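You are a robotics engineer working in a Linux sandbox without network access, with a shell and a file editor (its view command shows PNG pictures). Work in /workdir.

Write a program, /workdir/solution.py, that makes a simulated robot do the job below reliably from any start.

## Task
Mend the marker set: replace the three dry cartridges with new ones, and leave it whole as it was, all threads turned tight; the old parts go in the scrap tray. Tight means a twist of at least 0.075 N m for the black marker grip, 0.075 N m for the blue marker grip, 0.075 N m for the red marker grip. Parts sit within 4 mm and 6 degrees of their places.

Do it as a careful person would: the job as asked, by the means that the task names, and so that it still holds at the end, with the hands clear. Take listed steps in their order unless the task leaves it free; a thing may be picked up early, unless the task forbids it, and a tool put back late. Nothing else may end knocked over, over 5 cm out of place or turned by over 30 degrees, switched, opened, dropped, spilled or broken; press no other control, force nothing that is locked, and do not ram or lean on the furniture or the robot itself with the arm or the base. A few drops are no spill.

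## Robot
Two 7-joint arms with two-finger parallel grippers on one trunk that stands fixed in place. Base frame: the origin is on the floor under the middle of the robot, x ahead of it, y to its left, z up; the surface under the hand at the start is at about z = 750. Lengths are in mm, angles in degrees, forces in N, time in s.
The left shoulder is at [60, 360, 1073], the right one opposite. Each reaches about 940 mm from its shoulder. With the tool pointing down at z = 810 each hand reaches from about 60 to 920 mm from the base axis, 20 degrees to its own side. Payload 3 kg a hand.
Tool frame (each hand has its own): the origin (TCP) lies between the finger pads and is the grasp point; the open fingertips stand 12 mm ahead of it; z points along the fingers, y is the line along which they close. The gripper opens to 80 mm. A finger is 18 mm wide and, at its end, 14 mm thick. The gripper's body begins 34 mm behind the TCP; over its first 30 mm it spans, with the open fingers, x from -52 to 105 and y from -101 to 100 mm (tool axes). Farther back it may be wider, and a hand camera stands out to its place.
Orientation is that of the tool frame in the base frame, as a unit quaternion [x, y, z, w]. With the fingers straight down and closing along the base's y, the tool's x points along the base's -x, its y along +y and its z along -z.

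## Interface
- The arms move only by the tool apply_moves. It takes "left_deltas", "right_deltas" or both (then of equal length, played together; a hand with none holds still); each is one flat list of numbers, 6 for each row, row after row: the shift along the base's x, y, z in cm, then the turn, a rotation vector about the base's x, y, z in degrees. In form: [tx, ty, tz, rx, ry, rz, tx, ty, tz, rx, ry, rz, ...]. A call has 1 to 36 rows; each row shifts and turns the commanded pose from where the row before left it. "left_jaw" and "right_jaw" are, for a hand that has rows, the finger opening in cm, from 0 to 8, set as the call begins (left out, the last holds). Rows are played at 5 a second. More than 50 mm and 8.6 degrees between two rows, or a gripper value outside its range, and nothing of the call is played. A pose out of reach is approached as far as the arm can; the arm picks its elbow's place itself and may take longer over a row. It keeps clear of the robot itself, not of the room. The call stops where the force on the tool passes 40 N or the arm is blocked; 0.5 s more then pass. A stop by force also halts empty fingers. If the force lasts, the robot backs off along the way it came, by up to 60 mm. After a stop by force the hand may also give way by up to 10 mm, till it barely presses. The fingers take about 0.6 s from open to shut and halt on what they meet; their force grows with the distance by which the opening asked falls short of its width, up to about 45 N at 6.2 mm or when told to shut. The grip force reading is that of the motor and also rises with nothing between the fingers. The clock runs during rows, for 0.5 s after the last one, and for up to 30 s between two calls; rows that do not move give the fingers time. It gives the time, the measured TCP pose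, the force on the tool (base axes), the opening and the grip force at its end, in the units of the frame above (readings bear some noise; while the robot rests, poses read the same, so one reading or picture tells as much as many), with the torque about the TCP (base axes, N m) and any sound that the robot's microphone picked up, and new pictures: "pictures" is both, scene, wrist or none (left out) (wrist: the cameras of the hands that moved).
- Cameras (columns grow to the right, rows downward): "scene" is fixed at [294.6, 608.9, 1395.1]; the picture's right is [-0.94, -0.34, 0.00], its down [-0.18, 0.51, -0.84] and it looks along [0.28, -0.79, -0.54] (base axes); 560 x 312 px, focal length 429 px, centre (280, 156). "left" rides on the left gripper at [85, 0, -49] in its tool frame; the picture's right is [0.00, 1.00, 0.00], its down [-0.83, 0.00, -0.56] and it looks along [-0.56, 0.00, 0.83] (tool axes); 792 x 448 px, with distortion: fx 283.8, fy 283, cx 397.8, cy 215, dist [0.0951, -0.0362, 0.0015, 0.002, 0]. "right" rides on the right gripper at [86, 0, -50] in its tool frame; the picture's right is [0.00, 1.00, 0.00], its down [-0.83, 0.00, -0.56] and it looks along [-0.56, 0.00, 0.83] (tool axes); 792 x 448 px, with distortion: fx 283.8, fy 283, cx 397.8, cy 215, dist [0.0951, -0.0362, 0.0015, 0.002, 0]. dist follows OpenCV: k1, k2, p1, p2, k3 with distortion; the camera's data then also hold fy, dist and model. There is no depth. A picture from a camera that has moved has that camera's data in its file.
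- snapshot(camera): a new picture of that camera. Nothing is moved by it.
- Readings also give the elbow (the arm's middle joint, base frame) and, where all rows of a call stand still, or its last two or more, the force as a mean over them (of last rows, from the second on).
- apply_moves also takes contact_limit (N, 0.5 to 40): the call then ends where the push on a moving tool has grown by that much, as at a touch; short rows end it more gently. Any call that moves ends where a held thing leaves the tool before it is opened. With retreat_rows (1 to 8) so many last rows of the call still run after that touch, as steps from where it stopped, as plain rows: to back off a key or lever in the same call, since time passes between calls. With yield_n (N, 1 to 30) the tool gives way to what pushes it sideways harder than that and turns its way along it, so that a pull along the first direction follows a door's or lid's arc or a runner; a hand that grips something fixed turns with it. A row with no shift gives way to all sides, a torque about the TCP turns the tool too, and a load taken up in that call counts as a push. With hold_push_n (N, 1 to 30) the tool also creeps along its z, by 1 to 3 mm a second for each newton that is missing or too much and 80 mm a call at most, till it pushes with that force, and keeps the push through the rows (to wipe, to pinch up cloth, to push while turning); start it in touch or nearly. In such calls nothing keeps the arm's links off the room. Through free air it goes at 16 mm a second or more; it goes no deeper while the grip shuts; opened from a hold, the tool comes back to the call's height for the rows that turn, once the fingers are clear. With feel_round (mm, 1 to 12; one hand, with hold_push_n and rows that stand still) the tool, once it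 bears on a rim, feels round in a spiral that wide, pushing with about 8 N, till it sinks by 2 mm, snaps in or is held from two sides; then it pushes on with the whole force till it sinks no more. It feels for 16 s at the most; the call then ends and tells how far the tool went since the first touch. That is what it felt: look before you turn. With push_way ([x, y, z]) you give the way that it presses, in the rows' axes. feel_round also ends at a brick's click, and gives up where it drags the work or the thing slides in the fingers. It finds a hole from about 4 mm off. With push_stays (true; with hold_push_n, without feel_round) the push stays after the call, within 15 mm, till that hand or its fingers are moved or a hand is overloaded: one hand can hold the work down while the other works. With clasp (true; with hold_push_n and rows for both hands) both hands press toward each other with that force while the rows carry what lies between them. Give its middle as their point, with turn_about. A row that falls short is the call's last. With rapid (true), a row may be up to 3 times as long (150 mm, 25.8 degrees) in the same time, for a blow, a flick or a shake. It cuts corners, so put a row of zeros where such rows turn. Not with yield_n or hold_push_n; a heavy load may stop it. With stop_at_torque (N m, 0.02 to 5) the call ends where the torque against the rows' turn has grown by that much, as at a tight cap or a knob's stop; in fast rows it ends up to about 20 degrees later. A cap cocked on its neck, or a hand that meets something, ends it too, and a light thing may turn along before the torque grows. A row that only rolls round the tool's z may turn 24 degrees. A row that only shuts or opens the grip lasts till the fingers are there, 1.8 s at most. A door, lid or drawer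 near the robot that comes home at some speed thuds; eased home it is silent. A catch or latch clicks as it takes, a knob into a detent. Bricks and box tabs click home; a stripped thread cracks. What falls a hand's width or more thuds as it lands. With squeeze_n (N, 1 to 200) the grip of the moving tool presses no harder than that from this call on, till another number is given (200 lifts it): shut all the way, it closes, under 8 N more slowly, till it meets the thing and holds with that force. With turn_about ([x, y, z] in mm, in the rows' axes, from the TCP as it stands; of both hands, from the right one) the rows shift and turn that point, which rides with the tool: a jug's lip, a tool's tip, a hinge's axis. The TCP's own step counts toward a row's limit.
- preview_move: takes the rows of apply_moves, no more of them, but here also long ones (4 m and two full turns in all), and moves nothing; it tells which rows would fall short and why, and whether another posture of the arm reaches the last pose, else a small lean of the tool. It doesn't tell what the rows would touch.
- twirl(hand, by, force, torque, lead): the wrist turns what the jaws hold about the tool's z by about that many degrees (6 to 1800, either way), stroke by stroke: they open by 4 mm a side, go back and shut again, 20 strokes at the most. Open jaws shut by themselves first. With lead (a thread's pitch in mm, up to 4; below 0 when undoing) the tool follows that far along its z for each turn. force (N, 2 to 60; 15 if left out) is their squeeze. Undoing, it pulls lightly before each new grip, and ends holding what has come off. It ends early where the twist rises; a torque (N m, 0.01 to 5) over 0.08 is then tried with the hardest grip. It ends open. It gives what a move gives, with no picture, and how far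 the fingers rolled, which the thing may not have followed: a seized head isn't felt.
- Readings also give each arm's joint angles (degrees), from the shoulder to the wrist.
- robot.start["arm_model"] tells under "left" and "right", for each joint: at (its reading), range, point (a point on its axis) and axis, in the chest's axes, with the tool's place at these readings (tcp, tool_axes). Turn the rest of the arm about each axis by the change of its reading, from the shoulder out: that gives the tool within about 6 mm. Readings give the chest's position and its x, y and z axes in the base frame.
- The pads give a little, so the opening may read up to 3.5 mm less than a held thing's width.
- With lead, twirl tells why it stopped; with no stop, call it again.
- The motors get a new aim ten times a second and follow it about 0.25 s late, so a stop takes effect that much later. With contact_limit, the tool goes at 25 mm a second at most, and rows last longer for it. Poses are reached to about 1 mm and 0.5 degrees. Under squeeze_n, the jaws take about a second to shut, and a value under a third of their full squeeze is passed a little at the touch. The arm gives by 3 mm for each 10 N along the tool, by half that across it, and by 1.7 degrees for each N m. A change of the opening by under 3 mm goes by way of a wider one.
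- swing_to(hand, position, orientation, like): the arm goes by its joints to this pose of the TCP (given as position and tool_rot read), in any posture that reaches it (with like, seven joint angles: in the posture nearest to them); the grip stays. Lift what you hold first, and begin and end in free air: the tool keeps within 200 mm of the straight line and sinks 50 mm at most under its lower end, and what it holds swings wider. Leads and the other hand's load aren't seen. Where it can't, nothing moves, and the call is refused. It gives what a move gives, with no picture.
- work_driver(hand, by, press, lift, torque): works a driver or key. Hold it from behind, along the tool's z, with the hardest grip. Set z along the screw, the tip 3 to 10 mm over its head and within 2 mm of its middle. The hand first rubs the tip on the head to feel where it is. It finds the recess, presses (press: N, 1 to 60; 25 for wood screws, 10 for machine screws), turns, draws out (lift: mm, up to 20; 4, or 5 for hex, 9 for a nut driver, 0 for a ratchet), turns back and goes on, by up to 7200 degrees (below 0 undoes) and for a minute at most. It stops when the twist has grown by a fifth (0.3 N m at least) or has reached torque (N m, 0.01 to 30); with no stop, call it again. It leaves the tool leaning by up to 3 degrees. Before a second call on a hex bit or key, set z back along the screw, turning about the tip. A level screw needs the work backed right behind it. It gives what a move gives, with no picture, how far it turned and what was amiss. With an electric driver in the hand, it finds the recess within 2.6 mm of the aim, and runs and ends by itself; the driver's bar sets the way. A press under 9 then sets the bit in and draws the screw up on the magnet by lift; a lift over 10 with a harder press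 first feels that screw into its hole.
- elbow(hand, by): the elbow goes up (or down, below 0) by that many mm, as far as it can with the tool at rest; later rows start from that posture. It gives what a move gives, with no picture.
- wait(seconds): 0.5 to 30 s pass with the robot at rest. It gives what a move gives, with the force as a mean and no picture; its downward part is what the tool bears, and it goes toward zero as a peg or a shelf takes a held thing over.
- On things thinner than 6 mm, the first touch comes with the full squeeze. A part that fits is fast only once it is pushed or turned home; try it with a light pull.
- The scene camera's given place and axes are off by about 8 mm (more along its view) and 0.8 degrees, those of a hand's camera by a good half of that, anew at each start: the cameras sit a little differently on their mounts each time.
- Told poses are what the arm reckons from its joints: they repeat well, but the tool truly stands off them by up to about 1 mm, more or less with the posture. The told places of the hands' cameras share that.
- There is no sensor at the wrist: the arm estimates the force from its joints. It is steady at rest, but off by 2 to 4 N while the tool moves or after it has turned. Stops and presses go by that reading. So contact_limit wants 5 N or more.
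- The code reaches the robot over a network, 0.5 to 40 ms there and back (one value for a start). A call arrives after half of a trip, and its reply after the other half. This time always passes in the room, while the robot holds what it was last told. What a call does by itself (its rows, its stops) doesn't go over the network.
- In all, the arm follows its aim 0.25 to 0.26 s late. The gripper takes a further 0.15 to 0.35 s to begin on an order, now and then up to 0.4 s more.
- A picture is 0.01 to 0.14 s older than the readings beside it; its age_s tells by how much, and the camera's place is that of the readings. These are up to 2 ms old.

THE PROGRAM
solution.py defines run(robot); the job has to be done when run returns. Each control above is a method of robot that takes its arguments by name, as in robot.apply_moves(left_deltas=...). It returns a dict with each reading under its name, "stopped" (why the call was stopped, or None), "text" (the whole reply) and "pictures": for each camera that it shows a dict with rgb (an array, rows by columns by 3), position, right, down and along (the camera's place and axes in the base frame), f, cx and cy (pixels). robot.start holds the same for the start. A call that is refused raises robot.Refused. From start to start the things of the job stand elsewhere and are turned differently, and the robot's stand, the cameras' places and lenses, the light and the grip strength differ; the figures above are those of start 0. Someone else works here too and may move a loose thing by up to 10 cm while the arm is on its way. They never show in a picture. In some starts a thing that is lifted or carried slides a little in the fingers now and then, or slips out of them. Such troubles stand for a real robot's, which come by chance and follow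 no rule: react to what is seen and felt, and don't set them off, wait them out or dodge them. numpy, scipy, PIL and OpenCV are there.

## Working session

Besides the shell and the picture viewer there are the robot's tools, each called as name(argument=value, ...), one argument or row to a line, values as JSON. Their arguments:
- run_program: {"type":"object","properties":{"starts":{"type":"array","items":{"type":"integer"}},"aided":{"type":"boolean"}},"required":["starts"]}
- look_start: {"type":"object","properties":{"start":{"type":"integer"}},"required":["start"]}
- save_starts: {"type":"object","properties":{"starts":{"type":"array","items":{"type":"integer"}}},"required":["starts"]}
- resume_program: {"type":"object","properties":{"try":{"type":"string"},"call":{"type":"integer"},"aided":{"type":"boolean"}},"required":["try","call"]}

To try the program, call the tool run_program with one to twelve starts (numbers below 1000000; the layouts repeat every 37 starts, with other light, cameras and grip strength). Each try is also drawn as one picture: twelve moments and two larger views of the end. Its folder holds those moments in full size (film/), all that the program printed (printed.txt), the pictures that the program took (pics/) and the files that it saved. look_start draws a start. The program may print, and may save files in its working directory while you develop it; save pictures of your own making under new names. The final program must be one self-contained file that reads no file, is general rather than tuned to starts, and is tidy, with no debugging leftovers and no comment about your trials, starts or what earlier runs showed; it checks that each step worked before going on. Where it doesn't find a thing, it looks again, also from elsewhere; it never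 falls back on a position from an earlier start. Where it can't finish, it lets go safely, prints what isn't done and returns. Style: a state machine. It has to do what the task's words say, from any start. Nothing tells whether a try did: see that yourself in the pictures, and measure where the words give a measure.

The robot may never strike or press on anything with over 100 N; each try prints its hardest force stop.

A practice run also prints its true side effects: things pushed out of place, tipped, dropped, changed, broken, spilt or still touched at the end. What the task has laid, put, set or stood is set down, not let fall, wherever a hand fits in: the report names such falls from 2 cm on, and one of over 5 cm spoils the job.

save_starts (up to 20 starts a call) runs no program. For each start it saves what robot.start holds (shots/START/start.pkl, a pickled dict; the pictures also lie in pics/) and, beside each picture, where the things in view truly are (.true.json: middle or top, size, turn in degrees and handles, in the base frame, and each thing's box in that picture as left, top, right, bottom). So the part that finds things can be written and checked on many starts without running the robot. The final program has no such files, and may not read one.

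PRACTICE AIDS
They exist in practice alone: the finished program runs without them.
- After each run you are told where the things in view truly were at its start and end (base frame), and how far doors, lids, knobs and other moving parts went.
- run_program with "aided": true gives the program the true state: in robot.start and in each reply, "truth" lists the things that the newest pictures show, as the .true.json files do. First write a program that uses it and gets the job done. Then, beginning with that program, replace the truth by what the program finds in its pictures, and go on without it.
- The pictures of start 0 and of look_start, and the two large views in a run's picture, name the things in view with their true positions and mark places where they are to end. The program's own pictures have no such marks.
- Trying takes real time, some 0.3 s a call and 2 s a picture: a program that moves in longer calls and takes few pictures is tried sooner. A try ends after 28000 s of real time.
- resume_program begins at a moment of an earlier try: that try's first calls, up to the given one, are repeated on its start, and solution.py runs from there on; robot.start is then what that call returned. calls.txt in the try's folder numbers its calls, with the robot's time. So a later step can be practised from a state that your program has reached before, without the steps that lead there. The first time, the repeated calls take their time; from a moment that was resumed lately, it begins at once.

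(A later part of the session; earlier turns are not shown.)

run_program(
  starts=[63,74,78,79,80,81,82,83,84,85,86,87],
)

```text
start 63: the program ran to its end; ended at 692 s after 407 calls; force stops 0; side effects: none; picture: runs/019_start63/film.png
truly, at the start (base frame, mm): black marker barrel middle [729.0, 53.0, 792.0], turned -90.0 degrees; ink cartridge middle [814.0, 57.0, 802.0], turned -78.0 degrees; blue marker barrel middle [729.0, -5.0, 792.0], turned -90.0 degrees; ink cartridge middle [795.0, 141.0, 802.0], turned -78.0 degrees; red marker barrel middle [729.0, -63.0, 792.0], turned -90.0 degrees; ink cartridge middle [805.0, 99.0, 802.0], turned -78.0 degrees; black marker grip middle [729.0, 53.0, 854.0], turned -90.0 degrees; black marker cap middle [729.0, 53.0, 876.0], turned -90.0 degrees; blue marker grip middle [729.0, -5.0, 854.0], turned -90.0 degrees; blue marker cap middle [729.0, -5.0, 876.0], turned -90.0 degrees; red marker grip middle [729.0, -63.0, 854.0], turned -90.0 degrees; red marker cap middle [729.0, -63.0, 876.0], turned -90.0 degrees; scrap tray top [813.0, -174.0, 754.0], turned -90.0 degrees; cartridge holder middle [818.0, 102.0, 765.0], turned -78.0 degrees; refill holder middle [725.0, -5.0, 767.0], turned -90.0 degrees; scrap tray middle [813.0, -174.0, 761.0], turned -90.0 degrees
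truly, at the end (base frame, mm): black marker barrel middle [729.0, 53.0, 792.0], turned -90.0 degrees; blue marker barrel middle [729.0, -5.0, 792.0], turned -90.0 degrees; ink cartridge middle [729.0, -5.0, 806.0], turned -81.0 degrees; red marker barrel middle [729.0, -63.0, 792.0], turned -89.0 degrees; ink cartridge middle [729.0, -62.0, 806.0], turned -86.0 degrees; black marker grip middle [729.0, 53.0, 854.0], turned -65.0 degrees; black marker cap middle [729.0, 53.0, 876.0], turned -65.0 degrees; blue marker grip middle [729.0, -5.0, 854.0], turned 126.0 degrees; blue marker cap middle [729.0, -5.0, 876.0], turned 126.0 degrees; red marker grip middle [729.0, -63.0, 854.0], turned 168.0 degrees; red marker cap middle [729.0, -63.0, 876.0], turned 168.0 degrees; dry cartridge middle [801.0, -170.0, 760.0], turned -178.0 degrees; dry cartridge middle [831.0, -172.0, 760.0], turned 165.0 degrees; dry cartridge middle [772.0, -169.0, 760.0], turned 0.0 degrees; scrap tray top [813.0, -174.0, 754.0], turned -90.0 degrees
SURV.#0 RECO.#31 UNSC.blag#42 PARK.blag#66 UNSC.blug#77 PARK.blug#104 UNSC.redg#115 PARK.redg#138 FETC.blad#149 SCRA.blad#157 FETC.blud#168 SCRA.blud#176 FETC.redd#187 SCRA.redd#195 FETC.blan#206 INSE.blan#217 FETC.blun#226 INSE.blun#234 FETC.redn#243 INSE.redn#251 FETC.blag#260 FIT.blag#268 TIGH.blag#277 FETC.blug#305 FIT.blug#315 TIGH.blug#324 FETC.redg#352 FIT.redg#359 TIGH.redg#368 INSP.#396 red marker: mended
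blue marker: mended
black marker: mended
calls 407 robot time 691.7 real 1103 cpu 56

start 74: the program ran to its end; ended at 729 s after 415 calls; force stops 0; side effects: none; picture: runs/019_start74/film.png
truly, at the start (base frame, mm): black marker barrel middle [579.0, 53.0, 792.0], turned -90.0 degrees; ink cartridge middle [692.0, 41.0, 802.0], turned -88.0 degrees; blue marker barrel middle [579.0, -5.0, 792.0], turned -90.0 degrees; ink cartridge middle [689.0, 127.0, 802.0], turned -88.0 degrees; red marker barrel middle [579.0, -63.0, 792.0], turned -90.0 degrees; ink cartridge middle [691.0, 84.0, 802.0], turned -88.0 degrees; black marker grip middle [579.0, 53.0, 854.0], turned -90.0 degrees; black marker cap middle [579.0, 53.0, 876.0], turned -90.0 degrees; blue marker grip middle [579.0, -5.0, 854.0], turned -90.0 degrees; blue marker cap middle [579.0, -5.0, 876.0], turned -90.0 degrees; red marker grip middle [579.0, -63.0, 854.0], turned -90.0 degrees; red marker cap middle [579.0, -63.0, 876.0], turned -90.0 degrees; scrap tray top [606.0, -204.0, 754.0], turned -68.0 degrees; scrap tray middle [606.0, -204.0, 761.0], turned -68.0 degrees; refill holder middle [575.0, -5.0, 767.0], turned -90.0 degrees; cartridge holder middle [705.0, 85.0, 765.0], turned -88.0 degrees
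truly, at the end (base frame, mm): black marker barrel middle [579.0, 53.0, 792.0], turned -90.0 degrees; blue marker barrel middle [579.0, -5.0, 792.0], turned -90.0 degrees; red marker barrel middle [579.0, -63.0, 792.0], turned -89.0 degrees; ink cartridge middle [580.0, -63.0, 806.0], turned -105.0 degrees; black marker grip middle [579.0, 53.0, 854.0], turned -100.0 degrees; black marker cap middle [579.0, 53.0, 876.0], turned -100.0 degrees; blue marker grip middle [579.0, -5.0, 854.0], turned 143.0 degrees; blue marker cap middle [579.0, -5.0, 876.0], turned 143.0 degrees; red marker grip middle [579.0, -63.0, 854.0], turned 82.0 degrees; red marker cap middle [579.0, -63.0, 876.0], turned 82.0 degrees; dry cartridge middle [597.0, -208.0, 760.0], turned 23.0 degrees; dry cartridge middle [614.0, -200.0, 760.0], turned -157.0 degrees; dry cartridge middle [580.0, -218.0, 760.0], turned 23.0 degrees; scrap tray top [606.0, -205.0, 754.0], turned -68.0 degrees; scrap tray middle [606.0, -205.0, 761.0], turned -68.0 degrees
truly, parts that move: pen tin lid turns from 0 (shut) to 172 (open) degrees: -0 at the start, -0 to -0 on the way, -0 at the end
SURV.#0 UNSC.blag#32 PARK.blag#57 UNSC.blug#68 PARK.blug#95 UNSC.redg#106 PARK.redg#129 FETC.blad#140 SCRA.blad#151 FETC.blud#162 SCRA.blud#173 FETC.redd#184 SCRA.redd#195 FETC.blan#206 INSE.blan#214 FETC.blun#223 INSE.blun#231 FETC.redn#240 INSE.redn#248 FETC.blag#257 FIT.blag#267 TIGH.blag#276 FETC.blug#308 FIT.blug#318 TIGH.blug#327 FETC.redg#356 FIT.redg#365 TIGH.redg#374 INSP.#404 red marker: mended
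blue marker: mended
black marker: mended
calls 415 robot time 729.2 real 1174 cpu 61

start 78: the program ran to its end; ended at 733 s after 413 calls; force stops 0; side effects: none; picture: runs/019_start78/film.png
truly, at the start (base frame, mm): black marker barrel middle [579.0, 53.0, 792.0], turned -90.0 degrees; ink cartridge middle [691.0, 8.0, 802.0], turned -101.0 degrees; blue marker barrel middle [579.0, -5.0, 792.0], turned -90.0 degrees; ink cartridge middle [708.0, 93.0, 802.0], turned -101.0 degrees; red marker barrel middle [579.0, -63.0, 792.0], turned -90.0 degrees; ink cartridge middle [700.0, 50.0, 802.0], turned -101.0 degrees; black marker grip middle [579.0, 53.0, 854.0], turned -90.0 degrees; black marker cap middle [579.0, 53.0, 876.0], turned -90.0 degrees; blue marker grip middle [579.0, -5.0, 854.0], turned -90.0 degrees; blue marker cap middle [579.0, -5.0, 876.0], turned -90.0 degrees; red marker grip middle [579.0, -63.0, 854.0], turned -90.0 degrees; red marker cap middle [579.0, -63.0, 876.0], turned -90.0 degrees; scrap tray top [610.0, -178.0, 754.0], turned -89.0 degrees; scrap tray middle [610.0, -178.0, 761.0], turned -89.0 degrees; cartridge holder middle [714.0, 48.0, 765.0], turned -101.0 degrees; refill holder middle [575.0, -5.0, 767.0], turned -90.0 degrees
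truly, at the end (base frame, mm): black marker barrel middle [579.0, 53.0, 792.0], turned -90.0 degrees; blue marker barrel middle [579.0, -5.0, 792.0], turned -90.0 degrees; red marker barrel middle [579.0, -63.0, 792.0], turned -90.0 degrees; ink cartridge middle [579.0, -62.0, 806.0], turned -111.0 degrees; black marker grip middle [579.0, 53.0, 854.0], turned -100.0 degrees; black marker cap middle [579.0, 53.0, 876.0], turned -100.0 degrees; blue marker grip middle [579.0, -5.0, 854.0], turned 150.0 degrees; blue marker cap middle [579.0, -5.0, 876.0], turned 150.0 degrees; red marker grip middle [579.0, -63.0, 854.0], turned 37.0 degrees; red marker cap middle [579.0, -63.0, 876.0], turned 37.0 degrees; dry cartridge middle [616.0, -175.0, 760.0], turned -179.0 degrees; dry cartridge middle [637.0, -174.0, 760.0], turned -179.0 degrees; dry cartridge middle [580.0, -181.0, 760.0], turned 0.0 degrees; scrap tray top [610.0, -178.0, 754.0], turned -89.0 degrees; scrap tray middle [610.0, -178.0, 761.0], turned -89.0 degrees
truly, parts that move: pen tin lid turns from 0 (shut) to 172 (open) degrees: -0 at the start, -0 to -0 on the way, -0 at the end
SURV.#0 UNSC.blag#31 PARK.blag#56 UNSC.blug#67 PARK.blug#94 UNSC.redg#105 PARK.redg#128 FETC.blad#139 SCRA.blad#148 FETC.blud#159 SCRA.blud#167 FETC.redd#178 SCRA.redd#189 FETC.blan#200 INSE.blan#210 FETC.blun#219 INSE.blun#229 FETC.redn#238 INSE.redn#246 FETC.blag#255 FIT.blag#265 TIGH.blag#274 FETC.blug#305 FIT.blug#315 TIGH.blug#324 FETC.redg#352 FIT.redg#362 TIGH.redg#371 INSP.#402 red marker: mended
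blue marker: mended
black marker: mended
calls 413 robot time 733.1 real 1121 cpu 61

start 79: the program ran to its end; ended at 683 s after 401 calls; force stops 0; side effects: none; picture: runs/019_start79/film.png
truly, at the start (base frame, mm): black marker barrel middle [679.0, 3.0, 792.0], turned -90.0 degrees; ink cartridge middle [800.0, 5.0, 802.0], turned -69.0 degrees; blue marker barrel middle [679.0, -55.0, 792.0], turned -90.0 degrees; ink cartridge middle [770.0, 85.0, 802.0], turned -69.0 degrees; red marker barrel middle [679.0, -113.0, 792.0], turned -90.0 degrees; ink cartridge middle [785.0, 45.0, 802.0], turned -69.0 degrees; black marker grip middle [679.0, 3.0, 854.0], turned -90.0 degrees; black marker cap middle [679.0, 3.0, 876.0], turned -90.0 degrees; blue marker grip middle [679.0, -55.0, 854.0], turned -90.0 degrees; blue marker cap middle [679.0, -55.0, 876.0], turned -90.0 degrees; red marker grip middle [679.0, -113.0, 854.0], turned -90.0 degrees; red marker cap middle [679.0, -113.0, 876.0], turned -90.0 degrees; scrap tray top [690.0, -232.0, 754.0], turned -93.0 degrees; scrap tray middle [690.0, -232.0, 761.0], turned -93.0 degrees; refill holder middle [675.0, -55.0, 767.0], turned -90.0 degrees
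truly, at the end (base frame, mm): black marker barrel middle [679.0, 3.0, 792.0], turned -90.0 degrees; blue marker barrel middle [679.0, -55.0, 792.0], turned -91.0 degrees; ink cartridge middle [679.0, -55.0, 806.0], turned -85.0 degrees; red marker barrel middle [679.0, -113.0, 792.0], turned -91.0 degrees; ink cartridge middle [678.0, -113.0, 806.0], turned -91.0 degrees; black marker grip middle [679.0, 3.0, 854.0], turned -119.0 degrees; black marker cap middle [679.0, 3.0, 876.0], turned -119.0 degrees; blue marker grip middle [679.0, -55.0, 854.0], turned 60.0 degrees; blue marker cap middle [679.0, -55.0, 876.0], turned 60.0 degrees; red marker grip middle [679.0, -113.0, 854.0], turned 170.0 degrees; red marker cap middle [679.0, -113.0, 876.0], turned 170.0 degrees; dry cartridge middle [697.0, -230.0, 760.0], turned 175.0 degrees; dry cartridge middle [662.0, -229.0, 760.0], turned 177.0 degrees; dry cartridge middle [715.0, -230.0, 760.0], turned 177.0 degrees; scrap tray top [690.0, -231.0, 754.0], turned -93.0 degrees; scrap tray middle [690.0, -231.0, 761.0], turned -93.0 degrees
SURV.#0 UNSC.blag#31 PARK.blag#56 UNSC.blug#67 PARK.blug#93 UNSC.redg#104 PARK.redg#127 FETC.blad#138 SCRA.blad#146 FETC.blud#157 SCRA.blud#165 FETC.redd#176 SCRA.redd#184 FETC.blan#195 INSE.blan#206 FETC.blun#215 INSE.blun#223 FETC.redn#232 INSE.redn#240 FETC.blag#249 FIT.blag#259 TIGH.blag#268 FETC.blug#300 FIT.blug#307 TIGH.blug#316 FETC.redg#346 FIT.redg#353 TIGH.redg#362 INSP.#390 red marker: mended
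blue marker: mended
black marker: mended
calls 401 robot time 683.5 real 1105 cpu 58

start 80: the program ran to its end; ended at 679 s after 392 calls; force stops 0; side effects: none; picture: runs/019_start80/film.png
truly, at the start (base frame, mm): black marker barrel middle [729.0, -47.0, 792.0], turned -90.0 degrees; ink cartridge middle [805.0, -40.0, 802.0], turned -107.0 degrees; blue marker barrel middle [729.0, -105.0, 792.0], turned -90.0 degrees; ink cartridge middle [830.0, 42.0, 802.0], turned -107.0 degrees; red marker barrel middle [729.0, -163.0, 792.0], turned -90.0 degrees; ink cartridge middle [818.0, 1.0, 802.0], turned -107.0 degrees; black marker grip middle [729.0, -47.0, 854.0], turned -90.0 degrees; black marker cap middle [729.0, -47.0, 876.0], turned -90.0 degrees; blue marker grip middle [729.0, -105.0, 854.0], turned -90.0 degrees; blue marker cap middle [729.0, -105.0, 876.0], turned -90.0 degrees; red marker grip middle [729.0, -163.0, 854.0], turned -90.0 degrees; red marker cap middle [729.0, -163.0, 876.0], turned -90.0 degrees; scrap tray top [845.0, -238.0, 754.0], turned -96.0 degrees; cartridge holder middle [831.0, -3.0, 765.0], turned -107.0 degrees; refill holder middle [725.0, -105.0, 767.0], turned -90.0 degrees; scrap tray middle [845.0, -238.0, 761.0], turned -96.0 degrees
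truly, at the end (base frame, mm): black marker barrel middle [729.0, -47.0, 792.0], turned -92.0 degrees; ink cartridge middle [728.0, -47.0, 806.0], turned -111.0 degrees; blue marker barrel middle [729.0, -105.0, 792.0], turned -89.0 degrees; ink cartridge middle [729.0, -105.0, 806.0], turned -99.0 degrees; red marker barrel middle [729.0, -163.0, 792.0], turned -89.0 degrees; ink cartridge middle [729.0, -163.0, 806.0], turned -46.0 degrees; black marker grip middle [729.0, -47.0, 854.0], turned 104.0 degrees; black marker cap middle [729.0, -47.0, 876.0], turned 104.0 degrees; blue marker grip middle [729.0, -105.0, 854.0], turned 143.0 degrees; blue marker cap middle [729.0, -105.0, 876.0], turned 143.0 degrees; red marker grip middle [729.0, -163.0, 854.0], turned 175.0 degrees; red marker cap middle [729.0, -163.0, 876.0], turned 175.0 degrees; dry cartridge middle [835.0, -235.0, 760.0], turned 173.0 degrees; dry cartridge middle [818.0, -231.0, 760.0], turned 174.0 degrees; dry cartridge middle [859.0, -235.0, 760.0], turned 158.0 degrees; scrap tray top [845.0, -237.0, 754.0], turned -96.0 degrees
SURV.#0 UNSC.blag#30 PARK.blag#57 UNSC.blug#68 PARK.blug#91 UNSC.redg#102 PARK.redg#125 FETC.blad#136 SCRA.blad#144 FETC.blud#155 SCRA.blud#163 FETC.redd#174 SCRA.redd#182 FETC.blan#193 INSE.blan#201 FETC.blun#210 INSE.blun#220 FETC.redn#229 INSE.redn#239 FETC.blag#248 FIT.blag#256 TIGH.blag#265 FETC.blug#293 FIT.blug#300 TIGH.blug#309 FETC.redg#337 FIT.redg#344 TIGH.redg#353 INSP.#381 red marker: mended
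blue marker: mended
black marker: mended
calls 392 robot time 678.7 real 1024 cpu 54

start 81: the program ran to its end; ended at 720 s after 410 calls; force stops 0; side effects: none; picture: runs/019_start81/film.png
truly, at the start (base frame, mm): black marker barrel middle [629.0, 103.0, 792.0], turned -90.0 degrees; ink cartridge middle [728.0, 88.0, 802.0], turned -85.0 degrees; blue marker barrel middle [629.0, 45.0, 792.0], turned -90.0 degrees; ink cartridge middle [721.0, 174.0, 802.0], turned -85.0 degrees; red marker barrel middle [629.0, -13.0, 792.0], turned -90.0 degrees; ink cartridge middle [725.0, 131.0, 802.0], turned -85.0 degrees; black marker grip middle [629.0, 103.0, 854.0], turned -90.0 degrees; black marker cap middle [629.0, 103.0, 876.0], turned -90.0 degrees; blue marker grip middle [629.0, 45.0, 854.0], turned -90.0 degrees; blue marker cap middle [629.0, 45.0, 876.0], turned -90.0 degrees; red marker grip middle [629.0, -13.0, 854.0], turned -90.0 degrees; red marker cap middle [629.0, -13.0, 876.0], turned -90.0 degrees; scrap tray top [732.0, -37.0, 754.0], turned -90.0 degrees; refill holder middle [625.0, 45.0, 767.0], turned -90.0 degrees; scrap tray middle [732.0, -37.0, 761.0], turned -90.0 degrees; cartridge holder middle [739.0, 132.0, 765.0], turned -85.0 degrees
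truly, at the end (base frame, mm): black marker barrel middle [629.0, 103.0, 792.0], turned -90.0 degrees; blue marker barrel middle [629.0, 45.0, 792.0], turned -90.0 degrees; red marker barrel middle [629.0, -13.0, 792.0], turned -88.0 degrees; ink cartridge middle [630.0, -13.0, 806.0], turned -92.0 degrees; black marker grip middle [629.0, 103.0, 854.0], turned -103.0 degrees; black marker cap middle [629.0, 103.0, 876.0], turned -103.0 degrees; blue marker grip middle [629.0, 45.0, 854.0], turned -82.0 degrees; blue marker cap middle [629.0, 45.0, 876.0], turned -82.0 degrees; red marker grip middle [629.0, -13.0, 854.0], turned 70.0 degrees; red marker cap middle [629.0, -13.0, 876.0], turned 70.0 degrees; dry cartridge middle [723.0, -35.0, 760.0], turned 179.0 degrees; dry cartridge middle [742.0, -35.0, 760.0], turned -180.0 degrees; dry cartridge middle [707.0, -32.0, 760.0], turned 180.0 degrees; scrap tray top [732.0, -36.0, 754.0], turned -90.0 degrees
truly, parts that move: pen tin lid turns from 0 (shut) to 172 (open) degrees: -0 at the start, -0 to -0 on the way, -0 at the end
SURV.#0 UNSC.blag#31 PARK.blag#56 UNSC.blug#67 PARK.blug#90 UNSC.redg#101 PARK.redg#127 FETC.blad#138 SCRA.blad#146 FETC.blud#157 SCRA.blud#165 FETC.redd#176 SCRA.redd#184 FETC.blan#195 INSE.blan#206 FETC.blun#215 INSE.blun#224 FETC.redn#233 INSE.redn#241 FETC.blag#250 FIT.blag#260 TIGH.blag#273 FETC.blug#305 FIT.blug#314 TIGH.blug#323 FETC.redg#353 FIT.redg#360 TIGH.redg#369 INSP.#399 red marker: mended
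blue marker: mended
black marker: mended
calls 410 robot time 719.9 real 1079 cpu 60

start 82: the program ran to its end; ended at 728 s after 411 calls; force stops 0; side effects: none; picture: runs/019_start82/film.png
truly, at the start (base frame, mm): black marker barrel middle [679.0, 103.0, 792.0], turned -90.0 degrees; ink cartridge middle [795.0, 71.0, 802.0], turned -67.0 degrees; blue marker barrel middle [679.0, 45.0, 792.0], turned -90.0 degrees; ink cartridge middle [761.0, 150.0, 802.0], turned -67.0 degrees; red marker barrel middle [679.0, -13.0, 792.0], turned -90.0 degrees; ink cartridge middle [778.0, 110.0, 802.0], turned -67.0 degrees; black marker grip middle [679.0, 103.0, 854.0], turned -90.0 degrees; black marker cap middle [679.0, 103.0, 876.0], turned -90.0 degrees; blue marker grip middle [679.0, 45.0, 854.0], turned -90.0 degrees; blue marker cap middle [679.0, 45.0, 876.0], turned -90.0 degrees; red marker grip middle [679.0, -13.0, 854.0], turned -90.0 degrees; red marker cap middle [679.0, -13.0, 876.0], turned -90.0 degrees; scrap tray top [791.0, -107.0, 754.0], turned -109.0 degrees; refill holder middle [675.0, 45.0, 767.0], turned -90.0 degrees; cartridge holder middle [791.0, 116.0, 765.0], turned -67.0 degrees; scrap tray middle [791.0, -107.0, 761.0], turned -109.0 degrees
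truly, at the end (base frame, mm): black marker barrel middle [679.0, 103.0, 792.0], turned -92.0 degrees; blue marker barrel middle [679.0, 45.0, 792.0], turned -90.0 degrees; red marker barrel middle [678.0, -13.0, 792.0], turned -91.0 degrees; ink cartridge middle [678.0, -13.0, 806.0], turned -79.0 degrees; black marker grip middle [679.0, 103.0, 854.0], turned -68.0 degrees; black marker cap middle [679.0, 103.0, 876.0], turned -68.0 degrees; blue marker grip middle [679.0, 45.0, 854.0], turned -56.0 degrees; blue marker cap middle [679.0, 45.0, 876.0], turned -56.0 degrees; red marker grip middle [678.0, -13.0, 854.0], turned -100.0 degrees; red marker cap middle [678.0, -13.0, 876.0], turned -100.0 degrees; dry cartridge middle [784.0, -102.0, 760.0], turned 160.0 degrees; dry cartridge middle [800.0, -107.0, 760.0], turned 161.0 degrees; dry cartridge middle [818.0, -113.0, 760.0], turned 160.0 degrees; scrap tray top [792.0, -107.0, 754.0], turned -109.0 degrees
SURV.#0 RECO.#30 UNSC.blag#42 PARK.blag#66 UNSC.blug#77 PARK.blug#101 UNSC.redg#112 PARK.redg#138 FETC.blad#149 SCRA.blad#157 FETC.blud#168 SCRA.blud#176 FETC.redd#187 SCRA.redd#195 FETC.blan#206 INSE.blan#217 FETC.blun#226 INSE.blun#234 FETC.redn#243 INSE.redn#251 FETC.blag#260 FIT.blag#268 TIGH.blag#277 FETC.blug#305 FIT.blug#315 TIGH.blug#324 FETC.redg#354 FIT.redg#361 TIGH.redg#370 INSP.#400 red marker: mended
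blue marker: mended
black marker: mended
calls 411 robot time 728.1 real 1067 cpu 61

start 83: the program ran to its end; ended at 721 s after 408 calls; force stops 0; side effects: none; picture: runs/019_start83/film.png
truly, at the start (base frame, mm): black marker barrel middle [729.0, 53.0, 792.0], turned -90.0 degrees; ink cartridge middle [845.0, 28.0, 802.0], turned -56.0 degrees; blue marker barrel middle [729.0, -5.0, 792.0], turned -90.0 degrees; ink cartridge middle [797.0, 100.0, 802.0], turned -56.0 degrees; red marker barrel middle [729.0, -63.0, 792.0], turned -90.0 degrees; ink cartridge middle [821.0, 64.0, 802.0], turned -56.0 degrees; black marker grip middle [729.0, 53.0, 854.0], turned -90.0 degrees; black marker cap middle [729.0, 53.0, 876.0], turned -90.0 degrees; blue marker grip middle [729.0, -5.0, 854.0], turned -90.0 degrees; blue marker cap middle [729.0, -5.0, 876.0], turned -90.0 degrees; red marker grip middle [729.0, -63.0, 854.0], turned -90.0 degrees; red marker cap middle [729.0, -63.0, 876.0], turned -90.0 degrees; scrap tray top [782.0, -173.0, 754.0], turned -90.0 degrees; scrap tray middle [782.0, -173.0, 761.0], turned -90.0 degrees; refill holder middle [725.0, -5.0, 767.0], turned -90.0 degrees
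truly, at the end (base frame, mm): black marker barrel middle [729.0, 52.0, 792.0], turned -90.0 degrees; blue marker barrel middle [729.0, -5.0, 792.0], turned -90.0 degrees; ink cartridge middle [728.0, -4.0, 806.0], turned -64.0 degrees; red marker barrel middle [728.0, -63.0, 792.0], turned -90.0 degrees; ink cartridge middle [728.0, -63.0, 806.0], turned -68.0 degrees; black marker grip middle [729.0, 52.0, 854.0], turned -68.0 degrees; black marker cap middle [729.0, 52.0, 876.0], turned -68.0 degrees; blue marker grip middle [729.0, -5.0, 854.0], turned 146.0 degrees; blue marker cap middle [729.0, -5.0, 876.0], turned 146.0 degrees; red marker grip middle [728.0, -63.0, 854.0], turned 167.0 degrees; red marker cap middle [728.0, -63.0, 876.0], turned 167.0 degrees; dry cartridge middle [770.0, -168.0, 760.0], turned 180.0 degrees; dry cartridge middle [790.0, -170.0, 760.0], turned -180.0 degrees; dry cartridge middle [809.0, -167.0, 760.0], turned 180.0 degrees; scrap tray top [781.0, -169.0, 754.0], turned -90.0 degrees
SURV.#0 RECO.#31 [found new red cartridge block mid [822.  62. 801.] axis [0.0, 0.0, 1.0]] [found new blue cartridge block mid [798.  98. 801.] axis [0.0, 0.0, 1.0]] UNSC.blag#42 PARK.blag#66 UNSC.blug#77 PARK.blug#104 UNSC.redg#115 PARK.redg#138 FETC.blad#149 SCRA.blad#157 FETC.blud#168 SCRA.blud#176 FETC.redd#187 SCRA.redd#195 FETC.blan#206 INSE.blan#217 FETC.blun#226 INSE.blun#234 FETC.redn#243 INSE.redn#251 FETC.blag#260 FIT.blag#268 TIGH.blag#277 FETC.blug#305 FIT.blug#316 TIGH.blug#325 FETC.redg#353 FIT.redg#360 TIGH.redg#369 INSP.#397 red marker: mended
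blue marker: mended
black marker: mended
calls 408 robot time 720.8 real 1338 cpu 209

start 84: the program ran to its end; ended at 675 s after 399 calls; force stops 0; side effects: none; picture: runs/019_start84/film.png
truly, at the start (base frame, mm): black marker barrel middle [679.0, -47.0, 792.0], turned -90.0 degrees; ink cartridge middle [743.0, -41.0, 802.0], turned -93.0 degrees; blue marker barrel middle [679.0, -105.0, 792.0], turned -90.0 degrees; ink cartridge middle [747.0, 45.0, 802.0], turned -93.0 degrees; red marker barrel middle [679.0, -163.0, 792.0], turned -90.0 degrees; ink cartridge middle [745.0, 2.0, 802.0], turned -93.0 degrees; black marker grip middle [679.0, -47.0, 854.0], turned -90.0 degrees; black marker cap middle [679.0, -47.0, 876.0], turned -90.0 degrees; blue marker grip middle [679.0, -105.0, 854.0], turned -90.0 degrees; blue marker cap middle [679.0, -105.0, 876.0], turned -90.0 degrees; red marker grip middle [679.0, -163.0, 854.0], turned -90.0 degrees; red marker cap middle [679.0, -163.0, 876.0], turned -90.0 degrees; scrap tray top [781.0, -181.0, 754.0], turned -85.0 degrees; cartridge holder middle [759.0, 1.0, 765.0], turned -93.0 degrees; refill holder middle [675.0, -105.0, 767.0], turned -90.0 degrees; scrap tray middle [781.0, -181.0, 761.0], turned -85.0 degrees
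truly, at the end (base frame, mm): black marker barrel middle [679.0, -47.0, 792.0], turned -91.0 degrees; ink cartridge middle [679.0, -47.0, 806.0], turned -150.0 degrees; blue marker barrel middle [678.0, -105.0, 792.0], turned -91.0 degrees; ink cartridge middle [678.0, -104.0, 806.0], turned -83.0 degrees; red marker barrel middle [678.0, -163.0, 792.0], turned -89.0 degrees; ink cartridge middle [677.0, -162.0, 806.0], turned -128.0 degrees; black marker grip middle [679.0, -47.0, 854.0], turned 4.0 degrees; black marker cap middle [679.0, -47.0, 876.0], turned 4.0 degrees; blue marker grip middle [678.0, -105.0, 854.0], turned 172.0 degrees; blue marker cap middle [678.0, -105.0, 876.0], turned 172.0 degrees; red marker grip middle [678.0, -163.0, 854.0], turned 171.0 degrees; red marker cap middle [678.0, -163.0, 876.0], turned 171.0 degrees; dry cartridge middle [772.0, -181.0, 760.0], turned -175.0 degrees; dry cartridge middle [789.0, -177.0, 760.0], turned -177.0 degrees; dry cartridge middle [756.0, -178.0, 760.0], turned -173.0 degrees; scrap tray top [781.0, -180.0, 754.0], turned -85.0 degrees
SURV.#0 UNSC.blag#31 PARK.blag#58 UNSC.blug#69 PARK.blug#92 [held blue grip #95 [-4.   1.1  0.2] turn 5.8] UNSC.redg#103 PARK.redg#126 FETC.blad#137 SCRA.blad#146 FETC.blud#157 PPPPPSCRA.blud#170 FETC.redd#181 SCRA.redd#189 FETC.blan#200 INSE.blan#208 FETC.blun#217 INSE.blun#227 FETC.redn#236 INSE.redn#246 FETC.blag#255 FIT.blag#263 TIGH.blag#272 FETC.blug#300 FIT.blug#307 TIGH.blug#316 FETC.redg#344 FIT.redg#351 TIGH.redg#360 INSP.#388 red marker: mended
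blue marker: mended
black marker: mended
calls 399 robot time 674.9 real 1057 cpu 56

start 85: the program ran to its end; ended at 694 s after 396 calls; force stops 0; side effects: none; picture: runs/019_start85/film.png
truly, at the start (base frame, mm): black marker barrel middle [729.0, 103.0, 792.0], turned -90.0 degrees; ink cartridge middle [796.0, 84.0, 802.0], turned -89.0 degrees; blue marker barrel middle [729.0, 45.0, 792.0], turned -90.0 degrees; ink cartridge middle [795.0, 170.0, 802.0], turned -89.0 degrees; red marker barrel middle [729.0, -13.0, 792.0], turned -90.0 degrees; ink cartridge middle [796.0, 127.0, 802.0], turned -89.0 degrees; black marker grip middle [729.0, 103.0, 854.0], turned -90.0 degrees; black marker cap middle [729.0, 103.0, 876.0], turned -90.0 degrees; blue marker grip middle [729.0, 45.0, 854.0], turned -90.0 degrees; blue marker cap middle [729.0, 45.0, 876.0], turned -90.0 degrees; red marker grip middle [729.0, -13.0, 854.0], turned -90.0 degrees; red marker cap middle [729.0, -13.0, 876.0], turned -90.0 degrees; scrap tray top [835.0, -116.0, 754.0], turned -90.0 degrees; refill holder middle [725.0, 45.0, 767.0], turned -90.0 degrees
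truly, at the end (base frame, mm): black marker barrel middle [729.0, 103.0, 792.0], turned -90.0 degrees; blue marker barrel middle [729.0, 45.0, 792.0], turned -90.0 degrees; red marker barrel middle [728.0, -13.0, 792.0], turned -90.0 degrees; ink cartridge middle [728.0, -13.0, 806.0], turned -100.0 degrees; black marker grip middle [729.0, 103.0, 854.0], turned -68.0 degrees; black marker cap middle [729.0, 103.0, 876.0], turned -68.0 degrees; blue marker grip middle [729.0, 45.0, 854.0], turned -170.0 degrees; blue marker cap middle [729.0, 45.0, 876.0], turned -170.0 degrees; red marker grip middle [728.0, -13.0, 854.0], turned -18.0 degrees; red marker cap middle [728.0, -13.0, 876.0], turned -18.0 degrees; dry cartridge middle [846.0, -114.0, 760.0], turned 156.0 degrees; dry cartridge middle [826.0, -110.0, 760.0], turned 166.0 degrees; dry cartridge middle [798.0, -104.0, 760.0], turned -3.0 degrees; scrap tray top [836.0, -115.0, 754.0], turned -90.0 degrees
SURV.#0 UNSC.blag#30 PARK.blag#55 UNSC.blug#66 PARK.blug#89 UNSC.redg#100 PARK.redg#126 FETC.blad#137 SCRA.blad#146 FETC.blud#157 SCRA.blud#165 FETC.redd#176 SCRA.redd#184 FETC.blan#195 INSE.blan#206 FETC.blun#215 INSE.blun#223 FETC.redn#232 INSE.redn#240 FETC.blag#249 FIT.blag#257 TIGH.blag#266 FETC.blug#294 FIT.blug#301 TIGH.blug#310 FETC.redg#338 FIT.redg#348 TIGH.redg#357 INSP.#385 red marker: mended
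blue marker: mended
black marker: mended
calls 396 robot time 693.9 real 1062 cpu 55

start 86: the program ran to its end; ended at 691 s after 410 calls; force stops 0; side effects: none; picture: runs/019_start86/film.png
truly, at the start (base frame, mm): black marker barrel middle [729.0, 3.0, 792.0], turned -90.0 degrees; ink cartridge middle [866.0, -2.0, 802.0], turned -69.0 degrees; blue marker barrel middle [729.0, -55.0, 792.0], turned -90.0 degrees; ink cartridge middle [836.0, 78.0, 802.0], turned -69.0 degrees; red marker barrel middle [729.0, -113.0, 792.0], turned -90.0 degrees; ink cartridge middle [851.0, 38.0, 802.0], turned -69.0 degrees; black marker grip middle [729.0, 3.0, 854.0], turned -90.0 degrees; black marker cap middle [729.0, 3.0, 876.0], turned -90.0 degrees; blue marker grip middle [729.0, -55.0, 854.0], turned -90.0 degrees; blue marker cap middle [729.0, -55.0, 876.0], turned -90.0 degrees; red marker grip middle [729.0, -113.0, 854.0], turned -90.0 degrees; red marker cap middle [729.0, -113.0, 876.0], turned -90.0 degrees; scrap tray top [726.0, -230.0, 754.0], turned -91.0 degrees; scrap tray middle [726.0, -230.0, 761.0], turned -91.0 degrees; refill holder middle [725.0, -55.0, 767.0], turned -90.0 degrees
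truly, at the end (base frame, mm): black marker barrel middle [729.0, 3.0, 792.0], turned -88.0 degrees; blue marker barrel middle [729.0, -55.0, 792.0], turned -88.0 degrees; ink cartridge middle [729.0, -54.0, 806.0], turned -77.0 degrees; red marker barrel middle [729.0, -113.0, 792.0], turned -86.0 degrees; ink cartridge middle [729.0, -113.0, 806.0], turned -54.0 degrees; black marker grip middle [729.0, 3.0, 854.0], turned -79.0 degrees; black marker cap middle [729.0, 3.0, 876.0], turned -79.0 degrees; blue marker grip middle [729.0, -55.0, 854.0], turned 132.0 degrees; blue marker cap middle [729.0, -55.0, 876.0], turned 132.0 degrees; red marker grip middle [729.0, -113.0, 854.0], turned 170.0 degrees; red marker cap middle [729.0, -113.0, 876.0], turned 170.0 degrees; dry cartridge middle [715.0, -227.0, 760.0], turned -179.0 degrees; dry cartridge middle [735.0, -228.0, 760.0], turned 179.0 degrees; dry cartridge middle [756.0, -227.0, 760.0], turned 179.0 degrees; scrap tray top [726.0, -230.0, 754.0], turned -91.0 degrees; scrap tray middle [726.0, -230.0, 761.0], turned -91.0 degrees
SURV.#0 UNSC.blag#30 PARK.blag#55 UNSC.blug#68 PARK.blug#94 UNSC.redg#105 PARK.redg#128 FETC.blad#139 SCRA.blad#147 FETC.blud#158 SCRA.blud#166 FETC.redd#177 SCRA.redd#185 FETC.blan#196 INSE.blan#204 [held new black cartridge #207 [-4.7 -0.5  2.7] turn 2.9] insert: the new black cartridge is not where it should be
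RECO.blan#213 FETC.blun#224 INSE.blun#235 FETC.redn#246 INSE.redn#254 FETC.blag#263 FIT.blag#271 TIGH.blag#280 FETC.blug#308 FIT.blug#318 TIGH.blug#327 FETC.redg#355 FIT.redg#362 TIGH.redg#371 INSP.#399 red marker: mended
blue marker: mended
black marker: mended
calls 410 robot time 691.2 real 1081 cpu 57

start 87: the program ran to its end; ended at 729 s after 427 calls; force stops 0; side effects: none; picture: runs/019_start87/film.png
truly, at the start (base frame, mm): black marker barrel middle [579.0, 53.0, 792.0], turned -90.0 degrees; ink cartridge middle [656.0, 7.0, 802.0], turned -83.0 degrees; blue marker barrel middle [579.0, -5.0, 792.0], turned -90.0 degrees; ink cartridge middle [646.0, 93.0, 802.0], turned -83.0 degrees; red marker barrel middle [579.0, -63.0, 792.0], turned -90.0 degrees; ink cartridge middle [651.0, 50.0, 802.0], turned -83.0 degrees; black marker grip middle [579.0, 53.0, 854.0], turned -90.0 degrees; black marker cap middle [579.0, 53.0, 876.0], turned -90.0 degrees; blue marker grip middle [579.0, -5.0, 854.0], turned -90.0 degrees; blue marker cap middle [579.0, -5.0, 876.0], turned -90.0 degrees; red marker grip middle [579.0, -63.0, 854.0], turned -90.0 degrees; red marker cap middle [579.0, -63.0, 876.0], turned -90.0 degrees; scrap tray top [663.0, -187.0, 754.0], turned -100.0 degrees; cartridge holder middle [665.0, 52.0, 765.0], turned -83.0 degrees; scrap tray middle [663.0, -187.0, 761.0], turned -100.0 degrees; refill holder middle [575.0, -5.0, 767.0], turned -90.0 degrees
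truly, at the end (base frame, mm): black marker barrel middle [579.0, 53.0, 792.0], turned -90.0 degrees; blue marker barrel middle [579.0, -5.0, 792.0], turned -90.0 degrees; red marker barrel middle [578.0, -63.0, 792.0], turned -90.0 degrees; ink cartridge middle [578.0, -63.0, 806.0], turned -83.0 degrees; black marker grip middle [579.0, 53.0, 854.0], turned -100.0 degrees; black marker cap middle [579.0, 53.0, 876.0], turned -100.0 degrees; blue marker grip middle [579.0, -5.0, 854.0], turned -28.0 degrees; blue marker cap middle [579.0, -5.0, 876.0], turned -28.0 degrees; red marker grip middle [578.0, -63.0, 854.0], turned -153.0 degrees; red marker cap middle [578.0, -63.0, 876.0], turned -153.0 degrees; dry cartridge middle [668.0, -189.0, 760.0], turned 19.0 degrees; dry cartridge middle [641.0, -184.0, 760.0], turned -175.0 degrees; dry cartridge middle [700.0, -192.0, 760.0], turned 175.0 degrees; scrap tray top [664.0, -187.0, 754.0], turned -100.0 degrees; scrap tray middle [664.0, -187.0, 761.0], turned -100.0 degrees
truly, parts that move: pen tin lid turns from 0 (shut) to 172 (open) degrees: -0 at the start, -0 to -0 on the way, -0 at the end
SURV.#0 UNSC.blag#32 PARK.blag#57 UNSC.blug#70 PARK.blug#105 UNSC.redg#116 PARK.redg#147 FETC.blad#158 SCRA.blad#170 FETC.blud#181 SCRA.blud#191 FETC.redd#202 SCRA.redd#210 FETC.blan#221 INSE.blan#229 FETC.blun#238 INSE.blun#246 FETC.redn#255 INSE.redn#265 FETC.blag#274 FIT.blag#282 TIGH.blag#291 FETC.blug#322 FIT.blug#331 TIGH.blug#338 FETC.redg#366 FIT.redg#377 TIGH.redg#386 INSP.#416 red marker: mended
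blue marker: mended
black marker: mended
calls 427 robot time 729.0 real 1150 cpu 61
```

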